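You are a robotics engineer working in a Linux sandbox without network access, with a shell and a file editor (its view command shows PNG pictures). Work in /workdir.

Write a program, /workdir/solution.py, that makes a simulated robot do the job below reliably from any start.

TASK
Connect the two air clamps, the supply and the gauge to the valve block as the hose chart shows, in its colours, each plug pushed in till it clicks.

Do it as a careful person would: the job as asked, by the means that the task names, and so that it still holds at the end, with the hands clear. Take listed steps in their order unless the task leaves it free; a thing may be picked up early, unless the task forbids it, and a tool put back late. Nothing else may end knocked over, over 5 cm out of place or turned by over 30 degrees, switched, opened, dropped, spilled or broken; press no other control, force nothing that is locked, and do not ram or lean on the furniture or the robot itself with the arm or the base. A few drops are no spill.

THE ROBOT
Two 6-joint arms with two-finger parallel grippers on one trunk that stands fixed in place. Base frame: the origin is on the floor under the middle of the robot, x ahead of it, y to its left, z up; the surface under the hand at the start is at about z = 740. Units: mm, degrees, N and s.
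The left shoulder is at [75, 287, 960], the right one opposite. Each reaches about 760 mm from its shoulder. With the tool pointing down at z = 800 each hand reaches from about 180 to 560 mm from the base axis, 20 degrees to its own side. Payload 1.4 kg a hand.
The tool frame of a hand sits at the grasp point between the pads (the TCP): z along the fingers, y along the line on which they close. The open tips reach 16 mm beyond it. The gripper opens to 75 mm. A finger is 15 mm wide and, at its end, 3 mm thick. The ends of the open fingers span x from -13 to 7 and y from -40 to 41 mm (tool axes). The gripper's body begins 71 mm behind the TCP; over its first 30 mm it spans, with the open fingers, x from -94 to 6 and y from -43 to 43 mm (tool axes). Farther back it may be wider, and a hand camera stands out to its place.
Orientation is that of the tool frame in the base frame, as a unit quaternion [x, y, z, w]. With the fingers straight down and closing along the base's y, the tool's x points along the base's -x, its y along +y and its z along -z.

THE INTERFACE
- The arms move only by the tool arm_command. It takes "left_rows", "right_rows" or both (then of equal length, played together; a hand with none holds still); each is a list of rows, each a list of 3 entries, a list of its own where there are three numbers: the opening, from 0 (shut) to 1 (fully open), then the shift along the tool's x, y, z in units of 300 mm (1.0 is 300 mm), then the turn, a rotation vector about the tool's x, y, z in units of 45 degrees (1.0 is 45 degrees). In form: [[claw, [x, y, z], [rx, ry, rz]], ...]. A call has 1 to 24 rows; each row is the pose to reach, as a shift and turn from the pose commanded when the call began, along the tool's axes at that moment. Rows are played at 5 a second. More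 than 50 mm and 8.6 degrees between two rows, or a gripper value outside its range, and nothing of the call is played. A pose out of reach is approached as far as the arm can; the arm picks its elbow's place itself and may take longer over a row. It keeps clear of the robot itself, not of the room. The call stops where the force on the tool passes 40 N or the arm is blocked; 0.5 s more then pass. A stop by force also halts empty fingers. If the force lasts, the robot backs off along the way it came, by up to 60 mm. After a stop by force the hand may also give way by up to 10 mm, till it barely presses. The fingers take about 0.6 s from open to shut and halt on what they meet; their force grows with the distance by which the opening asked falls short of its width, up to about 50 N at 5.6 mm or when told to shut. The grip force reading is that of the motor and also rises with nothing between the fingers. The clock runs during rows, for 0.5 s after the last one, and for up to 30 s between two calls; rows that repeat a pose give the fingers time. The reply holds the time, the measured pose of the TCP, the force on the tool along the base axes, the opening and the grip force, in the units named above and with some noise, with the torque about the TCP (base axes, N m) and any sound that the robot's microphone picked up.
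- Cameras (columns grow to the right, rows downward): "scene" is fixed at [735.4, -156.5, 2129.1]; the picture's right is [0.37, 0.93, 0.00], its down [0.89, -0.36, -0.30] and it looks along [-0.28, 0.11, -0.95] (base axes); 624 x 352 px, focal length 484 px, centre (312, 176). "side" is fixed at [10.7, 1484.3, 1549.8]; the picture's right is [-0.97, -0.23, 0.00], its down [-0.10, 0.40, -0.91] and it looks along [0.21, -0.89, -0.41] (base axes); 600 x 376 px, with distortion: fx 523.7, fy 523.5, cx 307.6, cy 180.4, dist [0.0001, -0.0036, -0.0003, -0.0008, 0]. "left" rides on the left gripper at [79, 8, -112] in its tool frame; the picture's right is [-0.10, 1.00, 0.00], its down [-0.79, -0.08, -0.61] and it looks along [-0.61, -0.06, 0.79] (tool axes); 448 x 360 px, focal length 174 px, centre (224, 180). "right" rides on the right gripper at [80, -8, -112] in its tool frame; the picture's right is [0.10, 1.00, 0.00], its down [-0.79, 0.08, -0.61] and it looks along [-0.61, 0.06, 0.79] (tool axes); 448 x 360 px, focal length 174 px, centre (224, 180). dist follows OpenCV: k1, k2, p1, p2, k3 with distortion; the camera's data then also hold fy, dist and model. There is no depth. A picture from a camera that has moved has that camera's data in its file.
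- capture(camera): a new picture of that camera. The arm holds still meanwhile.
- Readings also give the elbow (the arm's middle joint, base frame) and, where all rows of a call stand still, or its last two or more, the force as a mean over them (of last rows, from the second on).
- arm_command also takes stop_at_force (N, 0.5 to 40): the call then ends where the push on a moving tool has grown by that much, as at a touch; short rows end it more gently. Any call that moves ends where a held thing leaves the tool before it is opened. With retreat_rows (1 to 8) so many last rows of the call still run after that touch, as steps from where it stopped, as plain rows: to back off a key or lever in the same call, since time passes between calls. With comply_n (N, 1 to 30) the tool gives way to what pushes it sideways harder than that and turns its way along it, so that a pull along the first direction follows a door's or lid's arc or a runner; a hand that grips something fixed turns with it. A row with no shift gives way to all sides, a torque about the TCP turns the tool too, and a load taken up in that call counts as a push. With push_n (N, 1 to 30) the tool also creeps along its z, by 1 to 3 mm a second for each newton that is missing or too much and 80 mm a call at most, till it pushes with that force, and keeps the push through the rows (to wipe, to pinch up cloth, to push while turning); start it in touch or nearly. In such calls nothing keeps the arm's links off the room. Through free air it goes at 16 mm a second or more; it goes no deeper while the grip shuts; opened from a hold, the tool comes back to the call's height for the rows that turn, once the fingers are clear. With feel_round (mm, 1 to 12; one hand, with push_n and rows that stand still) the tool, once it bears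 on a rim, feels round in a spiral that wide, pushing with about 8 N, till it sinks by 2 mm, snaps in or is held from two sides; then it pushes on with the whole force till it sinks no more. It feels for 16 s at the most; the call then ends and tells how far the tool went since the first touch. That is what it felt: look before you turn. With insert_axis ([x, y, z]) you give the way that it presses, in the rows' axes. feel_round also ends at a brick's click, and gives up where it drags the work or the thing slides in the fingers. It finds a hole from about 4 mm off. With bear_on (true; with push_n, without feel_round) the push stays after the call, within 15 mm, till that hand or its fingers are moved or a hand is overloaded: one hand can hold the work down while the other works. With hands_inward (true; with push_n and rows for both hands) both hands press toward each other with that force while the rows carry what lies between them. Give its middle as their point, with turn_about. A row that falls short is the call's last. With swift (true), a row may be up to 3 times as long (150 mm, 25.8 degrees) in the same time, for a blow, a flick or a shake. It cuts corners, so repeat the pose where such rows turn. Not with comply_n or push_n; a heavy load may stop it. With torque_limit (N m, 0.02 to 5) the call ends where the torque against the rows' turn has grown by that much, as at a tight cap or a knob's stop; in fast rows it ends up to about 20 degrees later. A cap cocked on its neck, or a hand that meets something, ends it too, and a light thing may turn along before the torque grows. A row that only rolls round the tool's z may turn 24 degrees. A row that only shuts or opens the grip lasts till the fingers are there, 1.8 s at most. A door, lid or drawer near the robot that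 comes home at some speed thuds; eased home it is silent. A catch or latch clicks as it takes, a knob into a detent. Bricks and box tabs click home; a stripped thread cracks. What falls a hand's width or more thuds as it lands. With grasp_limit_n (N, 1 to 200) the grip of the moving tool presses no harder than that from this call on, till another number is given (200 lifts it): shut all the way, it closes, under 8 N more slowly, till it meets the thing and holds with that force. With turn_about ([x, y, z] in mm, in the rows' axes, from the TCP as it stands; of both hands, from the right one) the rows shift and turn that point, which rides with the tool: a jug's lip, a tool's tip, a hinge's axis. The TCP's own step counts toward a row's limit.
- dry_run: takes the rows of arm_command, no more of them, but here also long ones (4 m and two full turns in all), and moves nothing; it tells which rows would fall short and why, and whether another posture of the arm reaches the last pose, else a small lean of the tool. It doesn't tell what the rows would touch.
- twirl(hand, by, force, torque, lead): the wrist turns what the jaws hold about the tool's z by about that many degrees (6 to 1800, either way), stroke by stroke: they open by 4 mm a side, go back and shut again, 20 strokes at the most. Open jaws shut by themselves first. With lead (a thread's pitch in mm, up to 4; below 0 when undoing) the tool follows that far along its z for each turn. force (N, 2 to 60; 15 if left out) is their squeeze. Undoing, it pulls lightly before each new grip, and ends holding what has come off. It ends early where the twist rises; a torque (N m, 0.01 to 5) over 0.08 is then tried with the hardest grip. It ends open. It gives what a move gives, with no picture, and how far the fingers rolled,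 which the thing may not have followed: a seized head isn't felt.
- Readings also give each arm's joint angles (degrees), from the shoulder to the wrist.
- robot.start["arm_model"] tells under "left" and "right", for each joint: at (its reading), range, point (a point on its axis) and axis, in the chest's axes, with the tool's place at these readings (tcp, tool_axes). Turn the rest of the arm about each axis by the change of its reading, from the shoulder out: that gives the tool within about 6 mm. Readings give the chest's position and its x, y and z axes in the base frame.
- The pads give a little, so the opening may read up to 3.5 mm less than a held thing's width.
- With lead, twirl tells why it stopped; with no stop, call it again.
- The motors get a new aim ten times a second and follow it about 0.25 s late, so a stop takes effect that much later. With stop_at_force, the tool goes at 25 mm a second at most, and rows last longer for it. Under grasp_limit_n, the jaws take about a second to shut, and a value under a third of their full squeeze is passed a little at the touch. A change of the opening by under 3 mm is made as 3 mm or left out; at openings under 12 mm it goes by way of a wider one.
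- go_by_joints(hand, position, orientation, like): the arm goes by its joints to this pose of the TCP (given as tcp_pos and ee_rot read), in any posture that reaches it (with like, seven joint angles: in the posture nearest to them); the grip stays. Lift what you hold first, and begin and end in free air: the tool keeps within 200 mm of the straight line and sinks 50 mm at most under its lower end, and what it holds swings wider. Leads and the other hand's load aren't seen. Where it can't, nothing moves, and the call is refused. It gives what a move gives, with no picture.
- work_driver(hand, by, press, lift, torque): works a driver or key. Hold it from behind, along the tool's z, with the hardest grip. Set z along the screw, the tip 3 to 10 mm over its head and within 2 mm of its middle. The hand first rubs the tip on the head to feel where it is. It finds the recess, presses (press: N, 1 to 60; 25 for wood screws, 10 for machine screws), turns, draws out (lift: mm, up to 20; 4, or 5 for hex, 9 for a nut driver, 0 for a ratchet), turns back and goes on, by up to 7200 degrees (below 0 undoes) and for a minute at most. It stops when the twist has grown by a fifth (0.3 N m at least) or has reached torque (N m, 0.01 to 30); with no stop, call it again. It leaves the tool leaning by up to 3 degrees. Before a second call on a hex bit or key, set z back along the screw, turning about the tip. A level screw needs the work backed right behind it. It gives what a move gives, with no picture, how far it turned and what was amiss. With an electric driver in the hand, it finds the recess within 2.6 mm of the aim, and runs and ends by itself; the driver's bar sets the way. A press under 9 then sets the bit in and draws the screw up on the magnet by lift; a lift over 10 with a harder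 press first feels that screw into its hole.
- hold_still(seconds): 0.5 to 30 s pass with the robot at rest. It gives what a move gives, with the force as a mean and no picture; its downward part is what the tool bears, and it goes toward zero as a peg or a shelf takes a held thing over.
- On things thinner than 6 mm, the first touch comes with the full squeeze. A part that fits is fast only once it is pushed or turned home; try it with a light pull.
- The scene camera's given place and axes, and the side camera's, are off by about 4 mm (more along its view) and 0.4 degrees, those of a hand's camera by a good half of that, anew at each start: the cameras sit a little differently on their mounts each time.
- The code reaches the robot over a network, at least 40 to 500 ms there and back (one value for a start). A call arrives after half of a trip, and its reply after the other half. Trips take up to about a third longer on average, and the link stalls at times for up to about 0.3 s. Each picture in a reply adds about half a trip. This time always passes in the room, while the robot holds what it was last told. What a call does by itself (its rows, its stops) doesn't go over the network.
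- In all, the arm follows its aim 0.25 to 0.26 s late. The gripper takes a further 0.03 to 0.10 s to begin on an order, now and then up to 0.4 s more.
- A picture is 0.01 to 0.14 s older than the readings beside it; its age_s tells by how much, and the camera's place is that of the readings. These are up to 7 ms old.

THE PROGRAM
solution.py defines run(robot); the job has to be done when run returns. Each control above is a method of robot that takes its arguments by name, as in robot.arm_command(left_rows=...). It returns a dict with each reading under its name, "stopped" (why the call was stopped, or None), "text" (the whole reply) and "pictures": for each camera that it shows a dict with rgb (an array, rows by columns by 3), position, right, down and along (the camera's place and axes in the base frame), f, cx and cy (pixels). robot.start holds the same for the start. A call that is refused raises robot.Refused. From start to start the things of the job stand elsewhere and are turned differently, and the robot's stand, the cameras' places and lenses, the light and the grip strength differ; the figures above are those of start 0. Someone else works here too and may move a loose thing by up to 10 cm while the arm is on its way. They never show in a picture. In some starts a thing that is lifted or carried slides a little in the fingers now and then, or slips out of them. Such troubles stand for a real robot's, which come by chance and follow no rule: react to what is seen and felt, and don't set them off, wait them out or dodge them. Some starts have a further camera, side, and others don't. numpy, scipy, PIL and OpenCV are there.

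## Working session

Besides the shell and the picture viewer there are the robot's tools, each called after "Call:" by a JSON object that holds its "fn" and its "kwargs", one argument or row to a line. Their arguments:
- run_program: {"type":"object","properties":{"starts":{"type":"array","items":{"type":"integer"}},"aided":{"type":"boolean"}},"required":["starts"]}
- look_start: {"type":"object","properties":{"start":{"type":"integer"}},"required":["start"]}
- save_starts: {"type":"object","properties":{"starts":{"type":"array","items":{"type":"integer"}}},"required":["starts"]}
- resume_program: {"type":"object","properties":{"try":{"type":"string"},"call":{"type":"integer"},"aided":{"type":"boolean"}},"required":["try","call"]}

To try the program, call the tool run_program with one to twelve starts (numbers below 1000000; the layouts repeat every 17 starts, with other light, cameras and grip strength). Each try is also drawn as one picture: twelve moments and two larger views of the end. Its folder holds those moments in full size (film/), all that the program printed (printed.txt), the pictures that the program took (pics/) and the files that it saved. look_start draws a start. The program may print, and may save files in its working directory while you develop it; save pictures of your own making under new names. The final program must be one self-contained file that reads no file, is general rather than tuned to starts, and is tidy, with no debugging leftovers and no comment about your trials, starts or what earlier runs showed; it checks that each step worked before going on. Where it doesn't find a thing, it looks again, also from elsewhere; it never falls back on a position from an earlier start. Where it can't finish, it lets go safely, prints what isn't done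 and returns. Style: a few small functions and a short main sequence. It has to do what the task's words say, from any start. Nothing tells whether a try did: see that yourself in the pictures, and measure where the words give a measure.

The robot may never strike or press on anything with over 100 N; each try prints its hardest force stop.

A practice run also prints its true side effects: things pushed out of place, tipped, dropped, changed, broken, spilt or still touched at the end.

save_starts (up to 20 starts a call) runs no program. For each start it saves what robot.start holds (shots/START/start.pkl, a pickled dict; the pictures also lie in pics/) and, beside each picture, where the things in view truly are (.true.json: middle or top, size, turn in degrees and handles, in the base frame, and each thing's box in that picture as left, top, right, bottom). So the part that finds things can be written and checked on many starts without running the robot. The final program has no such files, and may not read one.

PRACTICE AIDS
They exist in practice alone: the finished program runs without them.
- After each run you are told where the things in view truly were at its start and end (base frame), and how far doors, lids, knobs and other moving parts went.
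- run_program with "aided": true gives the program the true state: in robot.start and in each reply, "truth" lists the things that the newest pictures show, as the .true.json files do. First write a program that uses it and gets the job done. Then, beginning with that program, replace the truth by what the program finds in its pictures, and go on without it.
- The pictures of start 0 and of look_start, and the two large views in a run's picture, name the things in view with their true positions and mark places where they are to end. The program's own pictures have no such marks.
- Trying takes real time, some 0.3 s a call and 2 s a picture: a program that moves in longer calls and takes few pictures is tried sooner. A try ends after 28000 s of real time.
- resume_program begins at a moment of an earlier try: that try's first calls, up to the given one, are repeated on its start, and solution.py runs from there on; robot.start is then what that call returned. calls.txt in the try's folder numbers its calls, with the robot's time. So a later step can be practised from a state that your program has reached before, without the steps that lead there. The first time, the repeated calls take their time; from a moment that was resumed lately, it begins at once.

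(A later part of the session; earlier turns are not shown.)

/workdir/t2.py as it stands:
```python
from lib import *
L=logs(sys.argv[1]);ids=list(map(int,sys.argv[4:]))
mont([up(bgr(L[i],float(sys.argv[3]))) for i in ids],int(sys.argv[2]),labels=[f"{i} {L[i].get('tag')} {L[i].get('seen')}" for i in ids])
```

Call:
{"fn": "run_program", "kwargs": {
  "starts": [41,40,45,43,47,50,38,34,35,49,37,42]
}}

```text
start 41: the program ran to its end; ended at 1053 s after 660 calls; force stops 0; side effects: none; picture: runs/056_start41/film.png
truly, at the start (base frame, mm): yellow clamp hose middle [384.0, 438.0, 744.0]; yellow hose plug middle [459.0, 535.0, 747.0], turned -61.0 degrees; yellow hose plug middle [506.0, 452.0, 747.0], turned -61.0 degrees; blue clamp hose middle [320.0, 217.0, 744.0]; blue hose plug middle [428.0, 275.0, 747.0], turned -85.0 degrees; blue hose plug middle [436.0, 179.0, 747.0], turned -85.0 degrees; red clamp hose middle [363.0, 161.0, 746.0]; red hose plug middle [464.0, 231.0, 747.0], turned -77.0 degrees; red hose plug middle [483.0, 139.0, 747.0], turned -78.0 degrees; red clamp hose middle [350.0, 7.0, 744.0]; red hose plug middle [453.0, 75.0, 747.0], turned -80.0 degrees; red hose plug middle [470.0, -20.0, 747.0], turned -80.0 degrees; blue clamp hose middle [326.0, -154.0, 744.0]; blue hose plug middle [397.0, -54.0, 747.0], turned -58.0 degrees; blue hose plug middle [447.0, -135.0, 747.0], turned -58.0 degrees; white clamp hose middle [380.0, -290.0, 744.0]
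truly, at the end (base frame, mm): yellow clamp hose middle [425.0, 327.0, 775.0]; yellow hose plug middle [524.0, 445.0, 785.0], turned -89.0 degrees; yellow hose plug middle [524.0, 210.0, 785.0], turned -91.0 degrees; blue clamp hose middle [424.0, 233.0, 767.0]; blue hose plug middle [524.0, 342.0, 785.0], turned -89.0 degrees; blue hose plug middle [524.0, 122.0, 785.0], turned -90.0 degrees; red clamp hose middle [414.0, 233.0, 768.0]; red hose plug middle [524.0, 298.0, 785.0], turned -90.0 degrees; red hose plug middle [524.0, 166.0, 785.0], turned -90.0 degrees; red clamp hose middle [423.0, -34.0, 768.0]; red hose plug middle [524.0, 77.0, 785.0], turned -88.0 degrees; red hose plug middle [524.0, -142.0, 785.0], turned -91.0 degrees; blue clamp hose middle [414.0, -31.0, 766.0]; blue hose plug middle [524.0, 34.0, 785.0], turned -90.0 degrees; blue hose plug middle [524.0, -98.0, 785.0], turned -91.0 degrees; white clamp hose middle [425.0, -127.0, 773.0]
FILLED 12

start 40: the program ran to its end; ended at 1256 s after 677 calls; force stops 0; side effects: none; picture: runs/056_start40/film.png
truly, at the start (base frame, mm): yellow clamp hose middle [396.0, 488.0, 744.0]; yellow hose plug middle [510.0, 534.0, 747.0], turned -91.0 degrees; yellow hose plug middle [508.0, 438.0, 747.0], turned -91.0 degrees; blue clamp hose middle [375.0, 332.0, 744.0]; blue hose plug middle [491.0, 372.0, 747.0], turned -94.0 degrees; blue hose plug middle [484.0, 276.0, 747.0], turned -94.0 degrees; red clamp hose middle [360.0, 79.0, 744.0]; red hose plug middle [456.0, 153.0, 747.0], turned -78.0 degrees; red hose plug middle [485.0, 43.0, 747.0], turned -86.0 degrees; red clamp hose middle [352.0, 64.0, 746.0]; red hose plug middle [471.0, 63.0, 747.0], turned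 -113.0 degrees; red hose plug middle [449.0, -1.0, 747.0], turned -100.0 degrees; blue clamp hose middle [366.0, -103.0, 746.0]; blue hose plug middle [474.0, -47.0, 747.0], turned -83.0 degrees; blue hose plug middle [480.0, -120.0, 748.0], turned -75.0 degrees; white clamp hose middle [356.0, -178.0, 746.0]
truly, at the end (base frame, mm): yellow clamp hose middle [425.0, 327.0, 771.0]; yellow hose plug middle [524.0, 445.0, 784.0], turned -89.0 degrees; yellow hose plug middle [524.0, 210.0, 785.0], turned -91.0 degrees; blue clamp hose middle [423.0, 231.0, 767.0]; blue hose plug middle [524.0, 342.0, 785.0], turned -89.0 degrees; blue hose plug middle [524.0, 122.0, 785.0], turned -91.0 degrees; red clamp hose middle [415.0, 233.0, 764.0]; red hose plug middle [524.0, 298.0, 784.0], turned -90.0 degrees; red hose plug middle [524.0, 166.0, 785.0], turned -90.0 degrees; red clamp hose middle [423.0, -33.0, 766.0]; red hose plug middle [524.0, 77.0, 785.0], turned -88.0 degrees; red hose plug middle [523.0, -142.0, 784.0], turned -91.0 degrees; blue clamp hose middle [424.0, -30.0, 764.0]; blue hose plug middle [524.0, 34.0, 785.0], turned -89.0 degrees; blue hose plug middle [524.0, -98.0, 785.0], turned -91.0 degrees; white clamp hose middle [428.0, -122.0, 774.0]
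FILLED 12

start 45: the program ran to its end; ended at 1633 s after 1062 calls; force stops 1, the hardest at 42 N; side effects: none; picture: runs/056_start45/film.png
truly, at the start (base frame, mm): yellow clamp hose middle [398.0, 509.0, 744.0]; yellow hose plug middle [521.0, 513.0, 747.0], turned -111.0 degrees; yellow hose plug middle [487.0, 423.0, 747.0], turned -111.0 degrees; blue clamp hose middle [258.0, 247.0, 743.0]; blue hose plug middle [380.0, 256.0, 747.0], turned -109.0 degrees; blue hose plug middle [349.0, 165.0, 747.0], turned -109.0 degrees; red clamp hose middle [371.0, 77.0, 746.0]; red hose plug middle [496.0, 122.0, 747.0], turned -93.0 degrees; red hose plug middle [460.0, -24.0, 747.0], turned -117.0 degrees; red clamp hose middle [358.0, 90.0, 744.0]; red hose plug middle [448.0, 170.0, 747.0], turned -74.0 degrees; red hose plug middle [482.0, 83.0, 747.0], turned -70.0 degrees; blue clamp hose middle [309.0, -109.0, 744.0]; blue hose plug middle [423.0, -62.0, 747.0], turned -90.0 degrees; blue hose plug middle [422.0, -158.0, 747.0], turned -90.0 degrees; white clamp hose middle [364.0, -348.0, 744.0]
truly, at the end (base frame, mm): yellow clamp hose middle [424.0, 328.0, 772.0]; yellow hose plug middle [523.0, 445.0, 784.0], turned -89.0 degrees; yellow hose plug middle [524.0, 210.0, 785.0], turned -91.0 degrees; blue clamp hose middle [423.0, 232.0, 768.0]; blue hose plug middle [524.0, 342.0, 785.0], turned -89.0 degrees; blue hose plug middle [524.0, 122.0, 785.0], turned -91.0 degrees; red clamp hose middle [423.0, -31.0, 765.0]; red hose plug middle [524.0, 77.0, 785.0], turned -88.0 degrees; red hose plug middle [523.0, -142.0, 784.0], turned -91.0 degrees; red clamp hose middle [415.0, 232.0, 765.0]; red hose plug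 middle [524.0, 298.0, 785.0], turned -89.0 degrees; red hose plug middle [524.0, 166.0, 785.0], turned -90.0 degrees; blue clamp hose middle [415.0, -32.0, 764.0]; blue hose plug middle [524.0, 34.0, 785.0], turned -89.0 degrees; blue hose plug middle [524.0, -98.0, 785.0], turned -90.0 degrees; white clamp hose middle [425.0, -127.0, 770.0]
FILLED 12

start 43: the program ran to its end; ended at 947 s after 522 calls; force stops 0; side effects: none; picture: runs/056_start43/film.png
truly, at the start (base frame, mm): yellow clamp hose middle [299.0, 291.0, 744.0]; yellow hose plug middle [422.0, 286.0, 747.0], turned -115.0 degrees; yellow hose plug middle [381.0, 199.0, 747.0], turned -115.0 degrees; blue clamp hose middle [281.0, 53.0, 744.0]; blue hose plug middle [367.0, 141.0, 747.0], turned -67.0 degrees; blue hose plug middle [404.0, 53.0, 747.0], turned -67.0 degrees; red clamp hose middle [361.0, -59.0, 744.0]; red hose plug middle [465.0, 7.0, 747.0], turned -81.0 degrees; red hose plug middle [481.0, -88.0, 747.0], turned -81.0 degrees; red clamp hose middle [327.0, -114.0, 749.0]; red hose plug middle [437.0, -53.0, 747.0], turned -82.0 degrees; red hose plug middle [442.0, -150.0, 749.0], turned -83.0 degrees; blue clamp hose middle [363.0, -179.0, 744.0]; blue hose plug middle [485.0, -197.0, 747.0], turned -122.0 degrees; blue hose plug middle [434.0, -279.0, 747.0], turned -122.0 degrees; white clamp hose middle [389.0, -453.0, 744.0]
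truly, at the end (base frame, mm): yellow clamp hose middle [425.0, 127.0, 773.0]; yellow hose plug middle [524.0, 244.0, 785.0], turned -89.0 degrees; yellow hose plug middle [524.0, 10.0, 785.0], turned -90.0 degrees; blue clamp hose middle [423.0, 31.0, 768.0]; blue hose plug middle [524.0, 141.0, 785.0], turned -88.0 degrees; blue hose plug middle [524.0, -78.0, 785.0], turned -92.0 degrees; red clamp hose middle [414.0, 32.0, 766.0]; red hose plug middle [524.0, 98.0, 785.0], turned -89.0 degrees; red hose plug middle [524.0, -34.0, 785.0], turned -90.0 degrees; red clamp hose middle [422.0, -232.0, 771.0]; red hose plug middle [524.0, -122.0, 785.0], turned -89.0 degrees; red hose plug middle [524.0, -341.0, 785.0], turned -92.0 degrees; blue clamp hose middle [415.0, -233.0, 764.0]; blue hose plug middle [524.0, -166.0, 785.0], turned -90.0 degrees; blue hose plug middle [524.0, -298.0, 785.0], turned -90.0 degrees; white clamp hose middle [424.0, -327.0, 775.0]
FILLED 12

start 47: the program ran to its end; ended at 1285 s after 691 calls; force stops 1, the hardest at 40 N; side effects: none; picture: runs/056_start47/film.png
truly, at the start (base frame, mm): yellow clamp hose middle [255.0, 171.0, 743.0]; yellow hose plug middle [357.0, 236.0, 748.0], turned -81.0 degrees; yellow hose plug middle [376.0, 144.0, 747.0], turned -80.0 degrees; blue clamp hose middle [371.0, 228.0, 744.0]; blue hose plug middle [490.0, 261.0, 747.0], turned -98.0 degrees; blue hose plug middle [477.0, 166.0, 747.0], turned -98.0 degrees; red clamp hose middle [321.0, 11.0, 744.0]; red hose plug middle [419.0, 85.0, 747.0], turned -76.0 degrees; red hose plug middle [442.0, -8.0, 747.0], turned -76.0 degrees; red clamp hose middle [349.0, -36.0, 749.0]; red hose plug middle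 [453.0, -42.0, 749.0], turned 103.0 degrees; red hose plug middle [446.0, -83.0, 748.0], turned 49.0 degrees; blue clamp hose middle [391.0, -226.0, 744.0]; blue hose plug middle [511.0, -222.0, 747.0], turned -111.0 degrees; blue hose plug middle [488.0, -293.0, 747.0], turned -101.0 degrees; white clamp hose middle [347.0, -401.0, 744.0]
truly, at the end (base frame, mm): yellow clamp hose middle [425.0, 178.0, 769.0]; yellow hose plug middle [524.0, 295.0, 785.0], turned -89.0 degrees; yellow hose plug middle [524.0, 60.0, 785.0], turned -91.0 degrees; blue clamp hose middle [422.0, 80.0, 773.0]; blue hose plug middle [524.0, 191.0, 785.0], turned -88.0 degrees; blue hose plug middle [524.0, -28.0, 785.0], turned -91.0 degrees; red clamp hose middle [413.0, 83.0, 772.0]; red hose plug middle [524.0, 148.0, 785.0], turned -90.0 degrees; red hose plug middle [524.0, 16.0, 785.0], turned -90.0 degrees; red clamp hose middle [424.0, -176.0, 772.0]; red hose plug middle [524.0, -73.0, 785.0], turned -89.0 degrees; red hose plug middle [524.0, -292.0, 784.0], turned 89.0 degrees; blue clamp hose middle [414.0, -186.0, 769.0]; blue hose plug middle [524.0, -116.0, 785.0], turned -90.0 degrees; blue hose plug middle [524.0, -248.0, 786.0], turned -90.0 degrees; white clamp hose middle [424.0, -277.0, 781.0]
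FILLED 12

start 50: the program ran to its end; ended at 1139 s after 713 calls; force stops 0; side effects: none; picture: runs/056_start50/film.png
truly, at the start (base frame, mm): yellow clamp hose middle [381.0, 295.0, 744.0]; yellow hose plug middle [489.0, 354.0, 747.0], turned -84.0 degrees; yellow hose plug middle [498.0, 258.0, 747.0], turned -84.0 degrees; blue clamp hose middle [280.0, 58.0, 744.0]; blue hose plug middle [394.0, 117.0, 747.0], turned -84.0 degrees; blue hose plug middle [393.0, 9.0, 748.0], turned -90.0 degrees; red clamp hose middle [390.0, 47.0, 744.0]; red hose plug middle [497.0, 108.0, 747.0], turned -82.0 degrees; red hose plug middle [508.0, 13.0, 747.0], turned -83.0 degrees; red clamp hose middle [322.0, -73.0, 746.0]; red hose plug middle [446.0, -70.0, 747.0], turned -110.0 degrees; red hose plug middle [410.0, -157.0, 748.0], turned -111.0 degrees; blue clamp hose middle [324.0, -172.0, 744.0]; blue hose plug middle [430.0, -115.0, 747.0], turned -87.0 degrees; blue hose plug middle [444.0, -216.0, 747.0], turned -88.0 degrees; white clamp hose middle [265.0, -316.0, 743.0]
truly, at the end (base frame, mm): yellow clamp hose middle [425.0, 177.0, 774.0]; yellow hose plug middle [524.0, 295.0, 785.0], turned -90.0 degrees; yellow hose plug middle [524.0, 60.0, 785.0], turned -91.0 degrees; blue clamp hose middle [422.0, 83.0, 770.0]; blue hose plug middle [524.0, 192.0, 785.0], turned -89.0 degrees; blue hose plug middle [524.0, -27.0, 784.0], turned -92.0 degrees; red clamp hose middle [415.0, 83.0, 764.0]; red hose plug middle [524.0, 148.0, 785.0], turned -90.0 degrees; red hose plug middle [524.0, 16.0, 785.0], turned -90.0 degrees; red clamp hose middle [422.0, -182.0, 771.0]; red hose plug middle [524.0, -73.0, 785.0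], turned -89.0 degrees; red hose plug middle [524.0, -292.0, 785.0], turned -91.0 degrees; blue clamp hose middle [415.0, -183.0, 765.0]; blue hose plug middle [524.0, -116.0, 785.0], turned -90.0 degrees; blue hose plug middle [524.0, -248.0, 785.0], turned -90.0 degrees; white clamp hose middle [424.0, -277.0, 775.0]
FILLED 12

start 38: the program ran to its end; ended at 1260 s after 764 calls; force stops 1, the hardest at 40 N; side effects: none; picture: runs/056_start38/film.png
truly, at the start (base frame, mm): yellow clamp hose middle [406.0, 337.0, 744.0]; yellow hose plug middle [526.0, 309.0, 747.0], turned -126.0 degrees; yellow hose plug middle [469.0, 232.0, 747.0], turned -126.0 degrees; blue clamp hose middle [321.0, 155.0, 744.0]; blue hose plug middle [442.0, 176.0, 747.0], turned -103.0 degrees; blue hose plug middle [419.0, 82.0, 747.0], turned -103.0 degrees; red clamp hose middle [322.0, -84.0, 744.0]; red hose plug middle [441.0, -66.0, 747.0], turned -106.0 degrees; red hose plug middle [419.0, -169.0, 747.0], turned -111.0 degrees; red clamp hose middle [376.0, -179.0, 746.0]; red hose plug middle [473.0, -107.0, 747.0], turned -78.0 degrees; red hose plug middle [501.0, -205.0, 747.0], turned -81.0 degrees; blue clamp hose middle [287.0, -275.0, 745.0]; blue hose plug middle [409.0, -240.0, 747.0], turned -94.0 degrees; blue hose plug middle [391.0, -330.0, 748.0], turned -94.0 degrees; white clamp hose middle [385.0, -355.0, 744.0]
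truly, at the end (base frame, mm): yellow clamp hose middle [425.0, 127.0, 771.0]; yellow hose plug middle [524.0, 245.0, 785.0], turned -89.0 degrees; yellow hose plug middle [524.0, 10.0, 785.0], turned -91.0 degrees; blue clamp hose middle [422.0, 30.0, 765.0]; blue hose plug middle [522.0, 141.0, 784.0], turned -89.0 degrees; blue hose plug middle [524.0, -78.0, 785.0], turned -91.0 degrees; red clamp hose middle [415.0, 29.0, 764.0]; red hose plug middle [524.0, 98.0, 785.0], turned -90.0 degrees; red hose plug middle [524.0, -34.0, 785.0], turned -90.0 degrees; red clamp hose middle [423.0, -232.0, 769.0]; red hose plug middle [524.0, -123.0, 785.0], turned -89.0 degrees; red hose plug middle [524.0, -342.0, 785.0], turned -91.0 degrees; blue clamp hose middle [414.0, -234.0, 766.0]; blue hose plug middle [524.0, -166.0, 785.0], turned -89.0 degrees; blue hose plug middle [524.0, -298.0, 785.0], turned -90.0 degrees; white clamp hose middle [424.0, -327.0, 774.0]
FILLED 12

start 34: the program ran to its end; ended at 2001 s after 1257 calls; force stops 1, the hardest at 40 N; side effects: none; picture: runs/056_start34/film.png
truly, at the start (base frame, mm): yellow clamp hose middle [273.0, 256.0, 746.0]; yellow hose plug middle [349.0, 355.0, 747.0], turned -57.0 degrees; yellow hose plug middle [382.0, 288.0, 748.0], turned -49.0 degrees; blue clamp hose middle [298.0, 161.0, 746.0]; blue hose plug middle [411.0, 202.0, 747.0], turned -94.0 degrees; blue hose plug middle [410.0, 111.0, 747.0], turned -92.0 degrees; red clamp hose middle [260.0, 15.0, 744.0]; red hose plug middle [369.0, 70.0, 747.0], turned -86.0 degrees; red hose plug middle [376.0, -23.0, 747.0], turned -86.0 degrees; red clamp hose middle [337.0, -84.0, 744.0]; red hose plug middle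 [452.0, -49.0, 747.0], turned -97.0 degrees; red hose plug middle [447.0, -144.0, 747.0], turned -97.0 degrees; blue clamp hose middle [269.0, -164.0, 746.0]; blue hose plug middle [339.0, -40.0, 755.0], turned -50.0 degrees; blue hose plug middle [399.0, -206.0, 747.0], turned -83.0 degrees; white clamp hose middle [314.0, -301.0, 744.0]
truly, at the end (base frame, mm): yellow clamp hose middle [358.0, 85.0, 768.0]; yellow hose plug middle [453.0, 171.0, 750.0], turned -69.0 degrees; yellow hose plug middle [474.0, 60.0, 785.0], turned -91.0 degrees; blue clamp hose middle [374.0, 79.0, 765.0]; blue hose plug middle [472.0, 191.0, 784.0], turned -89.0 degrees; blue hose plug middle [474.0, -27.0, 785.0], turned -92.0 degrees; red clamp hose middle [365.0, 75.0, 765.0]; red hose plug middle [474.0, 148.0, 784.0], turned -89.0 degrees; red hose plug middle [474.0, 16.0, 785.0], turned -90.0 degrees; red clamp hose middle [372.0, -179.0, 765.0]; red hose plug middle [474.0, -73.0, 785.0], turned -89.0 degrees; red hose plug middle [471.0, -292.0, 784.0], turned -91.0 degrees; blue clamp hose middle [365.0, -179.0, 765.0]; blue hose plug middle [474.0, -116.0, 785.0], turned -90.0 degrees; blue hose plug middle [474.0, -248.0, 785.0], turned -90.0 degrees; white clamp hose middle [375.0, -278.0, 771.0]
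FILLED 11

start 35: the program ran to its end; ended at 1639 s after 1014 calls; force stops 0; side effects: none; picture: runs/056_start35/film.png
truly, at the start (base frame, mm): yellow clamp hose middle [247.0, 288.0, 744.0]; yellow hose plug middle [354.0, 349.0, 747.0], turned -83.0 degrees; yellow hose plug middle [365.0, 254.0, 747.0], turned -83.0 degrees; blue clamp hose middle [327.0, 181.0, 744.0]; blue hose plug middle [442.0, 223.0, 747.0], turned -93.0 degrees; blue hose plug middle [437.0, 127.0, 747.0], turned -93.0 degrees; red clamp hose middle [262.0, 101.0, 746.0]; red hose plug middle [369.0, 163.0, 748.0], turned -81.0 degrees; red hose plug middle [379.0, 66.0, 747.0], turned -84.0 degrees; red clamp hose middle [249.0, 36.0, 746.0]; red hose plug middle [352.0, 102.0, 747.0], turned -79.0 degrees; red hose plug middle [368.0, 9.0, 747.0], turned -81.0 degrees; blue clamp hose middle [313.0, -124.0, 746.0]; blue hose plug middle [429.0, -99.0, 747.0], turned -102.0 degrees; blue hose plug middle [421.0, -179.0, 747.0], turned -95.0 degrees; white clamp hose middle [305.0, -174.0, 744.0]
truly, at the end (base frame, mm): yellow clamp hose middle [375.0, 278.0, 774.0]; yellow hose plug middle [474.0, 395.0, 785.0], turned -90.0 degrees; yellow hose plug middle [474.0, 160.0, 785.0], turned -91.0 degrees; blue clamp hose middle [373.0, 183.0, 765.0]; blue hose plug middle [474.0, 291.0, 785.0], turned -89.0 degrees; blue hose plug middle [474.0, 72.0, 784.0], turned -91.0 degrees; red clamp hose middle [364.0, 183.0, 767.0]; red hose plug middle [474.0, 248.0, 785.0], turned -90.0 degrees; red hose plug middle [474.0, 116.0, 785.0], turned -90.0 degrees; red clamp hose middle [375.0, -81.0, 763.0]; red hose plug middle [472.0, 27.0, 785.0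], turned -89.0 degrees; red hose plug middle [472.0, -192.0, 784.0], turned -91.0 degrees; blue clamp hose middle [365.0, -81.0, 761.0]; blue hose plug middle [473.0, -16.0, 784.0], turned -90.0 degrees; blue hose plug middle [473.0, -148.0, 785.0], turned -90.0 degrees; white clamp hose middle [375.0, -177.0, 771.0]
FILLED 12

start 49: the program ran to its end; ended at 1194 s after 735 calls; force stops 1, the hardest at 40 N; side effects: none; picture: runs/056_start49/film.png
truly, at the start (base frame, mm): yellow clamp hose middle [285.0, 492.0, 744.0]; yellow hose plug middle [404.0, 523.0, 747.0], turned -98.0 degrees; yellow hose plug middle [390.0, 428.0, 747.0], turned -98.0 degrees; blue clamp hose middle [256.0, 377.0, 744.0]; blue hose plug middle [374.0, 345.0, 747.0], turned -128.0 degrees; blue hose plug middle [314.0, 270.0, 747.0], turned -128.0 degrees; red clamp hose middle [347.0, 164.0, 744.0]; red hose plug middle [458.0, 216.0, 747.0], turned -88.0 degrees; red hose plug middle [461.0, 120.0, 747.0], turned -88.0 degrees; red clamp hose middle [261.0, 87.0, 746.0]; red hose plug middle [362.0, 157.0, 748.0], turned -78.0 degrees; red hose plug middle [381.0, 58.0, 747.0], turned -81.0 degrees; blue clamp hose middle [302.0, -166.0, 744.0]; blue hose plug middle [366.0, -62.0, 747.0], turned -54.0 degrees; blue hose plug middle [422.0, -140.0, 747.0], turned -54.0 degrees; white clamp hose middle [257.0, -316.0, 744.0]
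truly, at the end (base frame, mm): yellow clamp hose middle [375.0, 328.0, 772.0]; yellow hose plug middle [474.0, 445.0, 785.0], turned -90.0 degrees; yellow hose plug middle [474.0, 210.0, 785.0], turned -91.0 degrees; blue clamp hose middle [373.0, 234.0, 767.0]; blue hose plug middle [474.0, 342.0, 785.0], turned -89.0 degrees; blue hose plug middle [474.0, 123.0, 785.0], turned -92.0 degrees; red clamp hose middle [365.0, 229.0, 764.0]; red hose plug middle [474.0, 298.0, 785.0], turned -89.0 degrees; red hose plug middle [474.0, 166.0, 784.0], turned -89.0 degrees; red clamp hose middle [373.0, -33.0, 767.0]; red hose plug middle [474.0, 77.0, 785.0], turned -88.0 degrees; red hose plug middle [474.0, -142.0, 784.0], turned -91.0 degrees; blue clamp hose middle [363.0, -31.0, 764.0]; blue hose plug middle [474.0, 34.0, 785.0], turned -89.0 degrees; blue hose plug middle [471.0, -98.0, 784.0], turned -90.0 degrees; white clamp hose middle [375.0, -127.0, 772.0]
FILLED 12

start 37: the program ran to its end; ended at 2043 s after 1214 calls; force stops 2, the hardest at 40 N; side effects: none; picture: runs/056_start37/film.png
truly, at the start (base frame, mm): yellow clamp hose middle [269.0, 419.0, 744.0]; yellow hose plug middle [388.0, 452.0, 747.0], turned -97.0 degrees; yellow hose plug middle [376.0, 357.0, 747.0], turned -97.0 degrees; blue clamp hose middle [324.0, 279.0, 744.0]; blue hose plug middle [445.0, 298.0, 747.0], turned -104.0 degrees; blue hose plug middle [422.0, 205.0, 747.0], turned -104.0 degrees; red clamp hose middle [293.0, 104.0, 746.0]; red hose plug middle [396.0, 152.0, 747.0], turned -89.0 degrees; red hose plug middle [412.0, 95.0, 747.0], turned -74.0 degrees; red clamp hose middle [300.0, 84.0, 744.0]; red hose plug middle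 [427.0, 114.0, 747.0], turned -98.0 degrees; red hose plug middle [393.0, 7.0, 747.0], turned -103.0 degrees; blue clamp hose middle [243.0, -197.0, 745.0]; blue hose plug middle [315.0, -92.0, 747.0], turned -55.0 degrees; blue hose plug middle [362.0, -183.0, 748.0], turned -60.0 degrees; white clamp hose middle [248.0, -202.0, 746.0]
truly, at the end (base frame, mm): yellow clamp hose middle [375.0, 277.0, 772.0]; yellow hose plug middle [474.0, 395.0, 784.0], turned -89.0 degrees; yellow hose plug middle [474.0, 160.0, 785.0], turned -91.0 degrees; blue clamp hose middle [373.0, 182.0, 768.0]; blue hose plug middle [474.0, 292.0, 785.0], turned -89.0 degrees; blue hose plug middle [474.0, 72.0, 785.0], turned -91.0 degrees; red clamp hose middle [365.0, 181.0, 765.0]; red hose plug middle [474.0, 248.0, 785.0], turned -90.0 degrees; red hose plug middle [474.0, 116.0, 785.0], turned -89.0 degrees; red clamp hose middle [372.0, -83.0, 770.0]; red hose plug middle [474.0, 27.0, 785.0], turned -88.0 degrees; red hose plug middle [473.0, -192.0, 784.0], turned -91.0 degrees; blue clamp hose middle [345.0, -66.0, 766.0]; blue hose plug middle [474.0, -16.0, 785.0], turned -90.0 degrees; blue hose plug middle [404.0, -203.0, 770.0], turned -142.0 degrees; white clamp hose middle [338.0, -115.0, 754.0]
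FILLED 10

start 42: the program ran to its end; ended at 1020 s after 594 calls; force stops 0; side effects: none; picture: runs/056_start42/film.png
truly, at the start (base frame, mm): yellow clamp hose middle [334.0, 288.0, 744.0]; yellow hose plug middle [456.0, 303.0, 747.0], turned -106.0 degrees; yellow hose plug middle [429.0, 210.0, 747.0], turned -106.0 degrees; blue clamp hose middle [342.0, 31.0, 744.0]; blue hose plug middle [460.0, 65.0, 747.0], turned -97.0 degrees; blue hose plug middle [448.0, -31.0, 747.0], turned -97.0 degrees; red clamp hose middle [320.0, -6.0, 746.0]; red hose plug middle [441.0, 18.0, 747.0], turned -101.0 degrees; red hose plug middle [421.0, -75.0, 747.0], turned -102.0 degrees; red clamp hose middle [287.0, -203.0, 744.0]; red hose plug middle [382.0, -125.0, 747.0], turned -74.0 degrees; red hose plug middle [409.0, -217.0, 747.0], turned -73.0 degrees; blue clamp hose middle [284.0, -320.0, 744.0]; blue hose plug middle [397.0, -271.0, 747.0], turned -89.0 degrees; blue hose plug middle [398.0, -367.0, 747.0], turned -89.0 degrees; white clamp hose middle [236.0, -456.0, 744.0]
truly, at the end (base frame, mm): yellow clamp hose middle [375.0, 127.0, 773.0]; yellow hose plug middle [474.0, 245.0, 785.0], turned -90.0 degrees; yellow hose plug middle [474.0, 10.0, 785.0], turned -91.0 degrees; blue clamp hose middle [373.0, 33.0, 766.0]; blue hose plug middle [474.0, 142.0, 785.0], turned -89.0 degrees; blue hose plug middle [474.0, -78.0, 785.0], turned -91.0 degrees; red clamp hose middle [364.0, 34.0, 767.0]; red hose plug middle [474.0, 98.0, 784.0], turned -90.0 degrees; red hose plug middle [474.0, -34.0, 785.0], turned -92.0 degrees; red clamp hose middle [373.0, -233.0, 768.0]; red hose plug middle [474.0, -123.0,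 785.0], turned -89.0 degrees; red hose plug middle [474.0, -342.0, 785.0], turned -91.0 degrees; blue clamp hose middle [365.0, -232.0, 765.0]; blue hose plug middle [474.0, -166.0, 785.0], turned -90.0 degrees; blue hose plug middle [474.0, -298.0, 785.0], turned -90.0 degrees; white clamp hose middle [374.0, -327.0, 772.0]
FILLED 12
```

```bash
cd /workdir; for s in 34 37; do echo "== $s"; python3 sm.py 056_start$s x | cut -c1-300; done; python3 sm.py 056_start49 | grep -- "-> 9"; python3 sm.py 056_start34 | grep -- "-> 10"; python3 sm.py 056_start38 | grep -- "-> 1 "
```

```text
== 34

[25] R p8 t33 S white [-49 -229] y-11 s0.95 to [-110 -253] 0 pick+ <laid white [-110 -253] y0 s0.95> 
[52] R p12 t68 S red [-35 3] y-12 s0.76 to [-80 -21] 0 pick+ <laid red [-80 -21] y0 s0.76> 
[77] R p16 t103 C red [-64 -84] y10 s0.84 -> 10 t(0.4,-0.4,-0.4) 13N:7.7 <SABOTAGE lodge 10> NO
[111] R p21 t159 <LODGED 10 [-5.1 1.0 -0.3] 0.9636363636363636> C red [-19 -241] y-2 s0.96 RAISED785 -> 10 pick+ *
[129] R p25 t190 
[136] L p28 t204 C blue [-77 161] y-2 s0.89 -> 5 pick+ h <SABOTAGE lay 5> NO<laid blue [-80 70] y-36 s0.89> 
[166] L p33 t248 C blue [-80 69] y-20 s0.91 -> 5 OK
[199] L p38 t302 C blue [-44 208] y23 s0.85 -> 1 OK
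[229] L p43 t351 C red [-119 121] y4 s0.91 -> 2 t(1.7,0.5,-0.4) 13N:7.4 *35N:16.4 <SABOTAGE deaf 2> NO
[263] L p48 t407 <LODGED 2 [0.5 0.9 0.6] 0.9459459459459459> C red [-13 199] y1 s0.95 RAISED786 -> 2 pick+ POP <holds 12 False> h OK
[304] L p53 t486 C red [-92 19] y-39 s0.86 -> 4 a(-10,-6) pick+ h <SABOTAGE lay 4> NO<laid red [-110 0] y-44 s0.86> 
[332] L p58 t536 C red [-94 4] y-45 s0.77 -> 4 a(-15,-12) OK
[361] L p63 t592 C yellow [-128 387] y106 d10 s0.78 -> 3 pick+ h h OK
[398] L p69 t661 
[404] L p72 t670 C yellow [9 268] y29 s0.58 -> 0 tilt 38 a(-65,21) pickFAIL 
[422] L p76 t700 S yellow [9 268] y31 s0.76 to [-80 292] 36 LOST pick-42FAIL 
[439] L p80 t719 
[445] L p83 t728 C yellow [9 267] y29 s0.45 -> 0 tilt 38 a(-65,21) pickFAIL 
[463] L p87 t758 S yellow [9 268] y32 s0.73 to [-80 292] 36 a(-65,21) pick-20FAIL 
[484] L p91 t788 
[490] L p94 t797 C yellow [8 266] y27 s0.36 -> 0 tilt 38 a(-65,21) pickFAIL 
[509] R p98 t830 C red [-72 -24] y40 s0.85 -> 6 F40 OK
[539] R p103 t884 C blue [-91 -150] y33 s0.89 -> 9 pick+ h <SABOTAGE lay 9> NO<laid blue [-80 -174] y0 s0.89> 
[569] R p108 t929 C blue [-110 -84] y12 s0.93 -> 7 t(3.2,-0.1,-0.6) 13N:6.3 35N:12.7 *35N:18.5 OK
[605] R p113 t991 C blue [-62 -185] y-20 s0.91 -> 9 OK
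[634] R p118 t1041 C white [-103 -255] y-1 s0.96 -> 8 OK
[665] R p123 t1093 C white [-92 -291] y-44 s0.95 -> 11 pick+ h h t(4.5,0.4,-0.3) 13N:5.8 -1N:-23.2 <holds 1 False> h h t(4.0,0.5,0.0) 13N:6.8 <SABOTAGE lodge 11> NO
[710] R p131 t1176 S white [-16 -250] y-13 s0.78 to [-80 -280] -30 a(-40,-12) pick-20FAIL 
[731] R p135 t1206 C white [-15 -249] y-14 s0.68 -> 11 a(-45,-15) pickFAIL 
[749] R p139 t1234 C white [-15 -250] y-13 s0.68 -> 11 a(-45,-15) pickFAIL 
[767] R p143 t1264 S white [-16 -250] y-13 s0.69 to [-80 -274] -27 a(-35,-12) pick-42+ <laid white [-80 -274] y-27 s0.69> 
[795] R p147 t1312 C white [-83 -278] y-36 s0.96 -> 11 OK
[825] R p152 t1365 
[832] L p155 t1376 
[838] L p158 t1384 S yellow [10 268] y30 s0.47 to [-80 292] 36 LOST pick-64FAIL 
[855] L p162 t1402 S yellow [9 268] y32 s0.76 to [-80 292] 36 a(-65,21) pick-20FAIL 
[876] L p166 t1432 
[882] L p169 t1440 C yellow [9 267] y30 s0.38 -> 0 tilt 38 a(-65,21) pickFAIL 
[900] L p173 t1469 S yellow [9 268] y33 s0.75 to [-80 292] 36 LOST pick-42FAIL 
[917] L p177 t1488 
[923] L p180 t1496 C yellow [9 266] y28 s0.34 -> 0 tilt 38 a(-65,21) pickFAIL 
[941] L p184 t1526 S yellow [9 268] y32 s0.76 to [-80 292] 36 a(-65,21) pick-64FAIL 
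[962] L p188 t1555 
[968] L p191 t1563 C yellow [6 264] y34 s0.53 -> 0 a(-60,18) pickFAIL 
[986] L p195 t1592 S yellow [5 265] y35 s0.76 to [-80 289] 34 a(-60,18) pick-20FAIL 
[1006] L p199 t1620 C yellow [0 256] y35 s0.27 -> 0 a(-55,18) pickFAIL 
[1023] L p203 t1646 S yellow [2 260] y33 s0.62 to [-80 284] 32 a(-55,18) pick-64FAIL 
[1045] L p207 t1678 C yellow [-10 222] y15 d12 s0.69 -> 0 a(-50,33) pickFAIL 
[1062] L p211 t1703 C yellow [-18 223] y17 s0.47 -> 0 a(-40,36) pickFAIL 
[1080] R p215 t1732 
[1087] L p218 t1742 C yellow [-20 222] y16 s0.43 -> 0 a(-35,36) pickFAIL 
[1104] L p222 t1768 C yellow [-22 218] y17 d14 s0.41 -> 0 a(-35,36) pickFAIL 
[1121] L p226 t1794 C yellow [-23 220] y16 d11 s0.72 -> 0 a(-35,36) pickFAIL 
[1138] L p230 t1819 C yellow [-24 223] y17 s0.49 -> 0 a(-35,36) pickFAIL 
[1155] L p234 t1845 C yellow [-27 219] y18 d13 s0.48 -> 0 a(-30,36) pickFAIL 
[1172] L p238 t1871 C yellow [-29 222] y17 d12 s0.74 -> 0 a(-30,36) pickFAIL 
[1189] L p242 t1897 C yellow [-31 223] y18 d11 s0.57 -> 0 a(-25,33) pickFAIL 
[1206] L p246 t1923 C yellow [-34 221] y19 d15 s0.41 -> 0 a(-25,33) pickFAIL 
[1223] L p250 t1949 C yellow [-33 222] y19 d13 s0.73 -> 0 a(-25,36) pickFAIL 
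[1240] L p254 t1975 C yellow [-33 223] y20 d11 s0.61 -> 0 a(-25,33) pickFAIL 
Traceback (most recent call last):
TimeoutError
FILLED [1, 2, 3, 4, 5, 6, 7, 8, 9, 10, 11] cpu 168 wall 20:58:07
== 37

[25] R p8 t35 S white [-124 -212] y-4 s0.84 to [-80 -140] 30 pick-20+ <laid white [-80 -140] y30 s0.84> 
[59] R p12 t77 
[65] R p15 t88 
[71] R p18 t99 S red [-94 -41] y-12 s0.88 to [-80 -95] 0 pick+ <laid red [-80 -95] y0 s0.88> 
[92] R p22 t134 
[98] R p25 t146 
[104] R p28 t156 S red [-73 -89] y-13 s0.89 to [-80 -143] 0 pick+ <laid red [-80 -143] y0 s0.89> 
[125] R p32 t192 
[131] R p35 t203 
[137] R p38 t214 S red [-74 -141] y-19 s0.92 to [-80 -261] 0 F40 pick+ <laid red [-80 -261] y0 s0.92> 
[158] R p42 t250 S blue [-118 -222] y30 s0.82 to [-80 -312] -21 pick+ <laid blue [-80 -312] y-21 s0.82> 
[191] R p46 t294 S white [-91 -187] y3 s0.69 to [-80 -133] 46 pick+ <laid white [-80 -133] y46 s0.69> 
[223] R p50 t334 C red [-69 -314] y-37 s0.90 -> 10 pick+ h h t(0.0,-0.8,-1.1) 13N:5.8 35N:11.8 *35N:17.1 OK
[268] R p56 t410 
[275] L p59 t424 S red [-125 88] y50 s0.94 to [-80 112] 0 pick+ <laid red [-80 112] y0 s0.94> 
[302] L p63 t462 S red [-27 -28] y5 s0.88 to [-80 -52] -28 pick+ <laid red [-80 -52] y-28 s0.88> 
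[329] L p67 t500 C blue [-66 156] y-14 s0.87 -> 5 t(1.4,-1.5,-4.3) 13N:1.4 -1N:-29.7 <holds 1 False> h OK
[369] L p73 t573 C blue [-74 185] y32 s0.90 -> 1 OK
[398] L p78 t626 C red [-76 110] y12 s0.94 -> 2 t(2.2,2.6,-2.4) 13N:2.3 -1N:-28.7 <holds 1 False> h t(3.8,0.2,-0.3) 13N:9.3 *35N:18.8 <SABOTAGE deaf 2> NO
[440] L p84 t702 <LODGED 2 [0.6 0.5 1.1] 0.9454545454545454> C red [-13 199] y0 s0.95 RAISED786 -> 2 pick+ POP <holds 12 False> h OK
[483] L p89 t788 C red [-93 -47] y-56 d10 s0.83 -> 4 SLIP pick+ h h <SABOTAGE lay 4> NO<laid red [-80 90] y0 s0.83> 
[517] L p95 t851 C red [-72 73] y-22 s0.88 -> 4 pick+ h h t(1.6,2.1,-6.0) 13N:1.6 -1N:-27.2 <holds 1 False> h t(2.9,-2.2,-2.9) 13N:3.0 -1N:-30.3 <holds 1 False> h t(4.1,0.2,-0.3) 13N:9.0 35N:14.4 *35N:20.1 <SABOTAGE deaf 4> NO
[572] L p103 t960 <LODGED 4 [1.3 -0.1 0.1] 0.972972972972973> C red [-13 66] y0 s0.97 RAISED785 -> 4 pick+ <holds 12 True> 
[606] L p107 t1026 C yellow [-112 309] y-7 s0.91 -> 3 OK
[638] L p112 t1084 C yellow [-113 311] y54 s0.87 -> 0 OK
[667] L p117 t1138 <LODGED 4 [-2.7 -0.7 0.2] 0.9821428571428571> C red [-17 65] y1 s0.98 RAISED786 -> 4 pick+ <holds 12 True> POP 
[701] L p121 t1203 
[708] R p124 t1215 C red [-117 -20] y59 s0.92 -> 6 pick+ h <SABOTAGE lay 6> NO<laid red [-80 -46] y43 s0.92> 
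[735] R p129 t1264 C red [-79 -39] y43 s0.88 -> 6 OK
[765] R p134 t1322 S white [-73 -174] y8 s0.75 to [-80 -132] 47 pick+ <laid white [-80 -132] y47 s0.75> 
[799] R p138 t1364 S white [-85 -155] y14 s0.90 to [-80 -131] 48 pick+ <laid white [-80 -131] y48 s0.90> 
[832] R p142 t1403 C blue [-186 -137] y42 s0.85 -> 7 tilt 22 OK
[872] R p147 t1466 S white [-91 -156] y13 s0.86 to [-80 -132] 47 F40 pick+ <laid white [-80 -132] y47 s0.86> 
[898] R p151 t1506 C blue [-71 -243] y-37 s0.77 -> 9 a(10,33) pick+ h0 NO<laid blue [-110 -270] y-47 s0.77> 
[927] R p156 t1563 C blue [-95 -242] y-52 s0.79 RAISED770 -> 9 pickFAIL 
[946] R p160 t1597 S white [-76 -163] y6 s0.84 to [-80 -133] 49 pick+ <laid white [-80 -133] y49 s0.84> 
[971] R p164 t1634 C blue [-93 -243] y-52 s0.91 RAISED768 -> 9 pickFAIL 
[989] R p168 t1665 C blue [-93 -244] y-52 s0.90 RAISED768 -> 9 THUD pickFAIL 
[1010] R p172 t1704 C blue [-84 -255] y-52 s0.89 RAISED767 -> 9 pickFAIL 
[1029] R p176 t1737 C blue [-81 -252] y-51 s0.90 RAISED770 -> 9 pickFAIL 
[1049] R p180 t1768 C blue [-82 -253] y-51 s0.90 RAISED768 -> 9 pickFAIL 
[1071] R p184 t1802 S white [-72 -167] y10 s0.83 to [-80 -137] 49 pick+ <laid white [-80 -137] y49 s0.83> 
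[1097] R p188 t1841 C blue [-81 -252] y-51 s0.90 RAISED769 -> 9 pickFAIL 
[1117] L p192 t1876 C red [-32 64] y-15 s0.68 -> 4 pick+ h h t(2.6,2.5,-3.5) 13N:3.0 -1N:-28.1 <holds 1 False> h h t(2.5,2.1,-0.8) 13N:2.7 -1N:-26.9 <holds 1 False> h h OK
[1172] L p202 t1987 C white [-83 -159] y11 s0.95 -> 8 OK
Traceback (most recent call last):
TimeoutError
FILLED [0, 1, 2, 3, 4, 5, 6, 7, 8, 10] cpu 198 wall 20:57:09
[485] R p87 t787 C blue [-90 -239] y-40 s0.80 -> 9 a(-10,-12) pick+ h h t(5.2,0.2,-0.3) 13N:11.0 *35N:19.4 <SABOTAGE deaf 9> NO
[520] R p93 t850 <LODGED 9 [2.0 0.7 0.0] 1.0> C blue [-12 -197] y-1 s1.00 RAISED785 -> 9 pick+ <holds 12 True> 
[77] R p16 t103 C red [-64 -84] y10 s0.84 -> 10 t(0.4,-0.4,-0.4) 13N:7.7 <SABOTAGE lodge 10> NO
[111] R p21 t159 <LODGED 10 [-5.1 1.0 -0.3] 0.9636363636363636> C red [-19 -241] y-2 s0.96 RAISED785 -> 10 pick+ *
[186] L p34 t269 C blue [-101 213] y47 s0.87 -> 1 pick+ h <SABOTAGE lay 1> NO<laid blue [-80 218] y43 s0.87> o
[215] L p39 t316 C blue [-79 220] y43 s0.86 -> 1 t(5.1,0.6,-0.0) 13N:10.7 *35N:20.2 OKo
```

```bash
cd /workdir && awk '/^\[361\]/,/^\[490\]/' runs/056_start34/dbg.txt | grep -v links | cut -c1-170 | head -90; python3 t2.py 056_start34 3 1.3 63 64 66 69 70 72 75 79 90
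```

```text
[361] SURVEY left pic 63 [1, 2, 4, 5, 10] t592
        yellow [-128  387] y106 d10 s0.78 -> 3 e0.00 c0.00
        yellow [-205  375] y102 d3 s0.81 -> 0 e0.00 c4.00
        red [-72 -26] y35 d6 s0.96 -> 6 e0.14 c0.14
        blue [-143 -102] y32 d1 s0.93 -> 7 e0.81 c1.78
        blue [ -97 -153] y38 d0 s0.87 -> 9 e0.48 c1.29
[366] CONNECT yellow [-128  387] y106 d10 s0.78 -> 3 tilt 30
[368]    wob 19 [-0.2  3.3  3.1] F [-1.6  0.3 -0.8]
[369]    again yellow [-128  390] y107 d14 s0.78 pic 66
[370]    wob 4 [ 5.3 -1.7  8.7] F [ 0.2 -0.3  1.3]
[371]    wob 9 [ 0.6 -0.6  1.3] F [ 0.8 -1.3 -0.3]
[372]    wob 11 [ 0.2 -0.9  1.7] F [ 0.4 -1.2 -0.4]
[374]    wob 11 [ 0.6 -0.7  4.2] F [-1.3 -0.7  1.9]
[375]    wob 9 [ 1.2 -0.5  7.9] F [ 0.9 -0.7  4.4]
[377]   pick (0, 30.0) True [-123.6  376.4  762.3] [   0.2    0.1  106.3] w13.6 t618
[379]   carry [-77.0 113.0 792.3] 834 err [ 13.7   8.6  10.7] w 13.6
[380]    wob 19 [ 1.4  2.0  0.9] F [-0.9  1.1  0.9]
[382]   held [ 13.6  -1.3 -10.8] [-0.0  9.5 -0.5] w 13.6 ports [3, 6, 7, 8] pic 67
[383]    wob 19 [ 1.2 -1.4 -1.0] F [-0.8  0.3 -0.9]
[385]   held [ 13.2  -1.0 -10.5] [-0.0 10.7 -0.4] w 13.6 ports [0, 3, 6, 7, 8] pic 68
[388]    touch [ 3.4  0.4 -0.9] [ -0.4 -11.0   3.4] prev [ 1.0 -1.0  1.7] [-1.0 -0.5 -1.2]
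[389]    push 13 [ 8.9 -0.2 -0.0] [ -0.6 -10.4   1.2]
[390]    ! ['heard: snap', 'row 14 (left hand): the arm was blocked']
[390]    push 35 [ 17.8   1.9   2.5] [ -1.0 -10.9   2.0]
[390]  insert 3 True
[398] SURVEY left pic 69 [1, 2, 3, 4, 5, 10] t661
        red [-72 -25] y38 d2 s0.94 -> 6 e0.17 c0.17
        blue [-142 -102] y32 d1 s0.92 -> 7 e0.50 c1.47
        blue [ -96 -153] y35 d2 s0.86 -> 9 e0.48 c1.29
[404] SURVEY left pic 72 [1, 2, 3, 4, 5, 10] t670
        yellow [   9  268] y29 d7 s0.58 -> 0 e2.10 c2.10
        red [-71 -26] y39 d2 s0.92 -> 6 e0.00 c0.00
        blue [-145  -99] y29 d6 s0.97 -> 7 e0.52 c1.53
        blue [ -99 -151] y33 d5 s0.95 -> 9 e0.33 c1.11
[407] CONNECT yellow [   9  268] y29 d7 s0.58 -> 0 tilt 38
[409]    wob 19 [ 0.6  5.2  0.3] F [ 0.2  0.9 -0.2]
[410]    again yellow [   9  268] y30 d7 s0.58 pic 75
[410]    out [-65  21   0]
[411]    wob 13 [-1.6  2.1  5.1] F [-3.1  1.8  2.4]
[412]    wob 9 [-6.7 11.5  4.6] F [-7.4  2.6  3.9]
[413]    wob 9 [-14.9  22.1   7.1] F [-9.9  4.1  8.5]
[414]    wob 11 [-18.7  23.0  27.3] F [-23.1   4.3  22.4]
[414]    aside [-65  21   0] lean [  6.7 -11.5  -2.3]
[414]   pick (0, 38.0) False [-16.1 272.0 781.6] [10.1 -7.6 31.6] w24.1 t690
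[422] SURVEY left pic 76 [1, 2, 3, 4, 5, 10] t700
        yellow [   9  268] y31 d2 s0.76 -> 0 e3.20 c3.20
        red [-73 -25] y30 d10 s0.94 -> 6 e0.31 c0.31
        blue [-148 -105] y27 d5 s0.93 -> 7 e0.88 c1.79
        blue [-101 -156] y33 d3 s0.88 -> 9 e0.50 c1.37
[426] SHIFT yellow [   9  268] y31 d2 s0.76 to [-80 292] 36
[430]    wob 19 [ 0.2 -0.7  1.1] F [-0.4 -0.4  0.2]
[431]    again None pic 79
[431]   pick (-42, 30.0) False [-50.7 231.7 812.2] [ 0.1 -0.0 31.3] w2.1 t709
[439] SURVEY left pic 80 [1, 2, 3, 4, 5, 10] t719
        red [-72 -26] y38 d2 s0.94 -> 6 e0.17 c0.17
        blue [-146 -104] y31 d2 s0.94 -> 7 e0.50 c1.43
        blue [-100 -155] y34 d3 s0.89 -> 9 e0.17 c1.02
[445] SURVEY left pic 83 [1, 2, 3, 4, 5, 10] t728
        yellow [   9  267] y29 d4 s0.45 -> 0 e2.75 c2.75
        red [-71 -26] y40 d0 s0.92 -> 6 e0.00 c0.00
        blue [-146  -99] y28 d7 s0.97 -> 7 e0.52 c1.53
        blue [ -99 -151] y32 d6 s0.95 -> 9 e0.33 c1.10
[448] CONNECT yellow [   9  267] y29 d4 s0.45 -> 0 tilt 38
[450]    wob 19 [-0.8  0.6 -2.2] F [-0.3  0.8 -1.0]
[451]    again yellow [   9  268] y30 d8 s0.45 pic 86
[451]    out [-65  21   0]
[452]    wob 13 [-1.4  0.9  5.5] F [-3.5  2.2  0.9]
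[453]    wob 9 [-6.6 10.1  4.8] F [-7.0  3.1  4.5]
[454]    wob 9 [-14.4  19.3   7.2] F [-9.8  4.4  8.7]
[455]    wob 11 [-18.4  20.3  27.0] F [-22.2   2.4  22.1]
[455]    aside [-65  21   0] lean [  6.6 -10.1  -2.4]
[455]   pick (0, 38.0) False [-16.0 270.6 782.0] [ 9.5 -7.5 31.3] w24.1 t748
[463] SURVEY left pic 87 [1, 2, 3, 4, 5, 10] t758
        yellow [   9  268] y32 d1 s0.73 -> 0 e3.90 c3.90
        red [-72 -26] y36 d4 s0.95 -> 6 e0.17 c0.17
        blue [-149 -103] y19 d12 s0.93 -> 7 e0.93 c1.86
        blue [-102 -155] y29 d6 s0.86 -> 9 e0.48 c1.30
[467] SHIFT yellow [   9  268] y32 d1 s0.73 to [-80 292] 36
[471]    wob 19 [-0.5 -0.1  0.1] F [ 0.6 -0.3 -0.2]
[472]    again yellow [   9  268] y31 d13 s0.73 pic 90
[472]    out [-65  21   0]
[473]    wob 13 [-15.2   5.8   1.5] F [-7.4  2.4  2.8]
[474]    wob 9 [-20.7  13.0   0.5] F [-8.3  2.7  5.2]
[475]    wob 11 [-16.8  18.3   9.7] F [-6.9  3.7 10.7]
[476]    wob 9 [-29.0  30.7  16.9] F [-18.1   6.8  17.2]
[476]    aside [-65  21   0] lean [ 11.7 -11.0  -9.7]
[476]   pick (-20, 30.0) False [-36.8 271.1 769.1] [  8.8   3.4  31.4] w24.1 t779
[484] SURVEY left pic 91 [1, 2, 3, 4, 5, 10] t788
        red [-72 -26] y37 d3 s0.95 -> 6 e0.17 c0.17
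        blue [-146 -104] y32 d1 s0.93 -> 7 e0.50 c1.43
```

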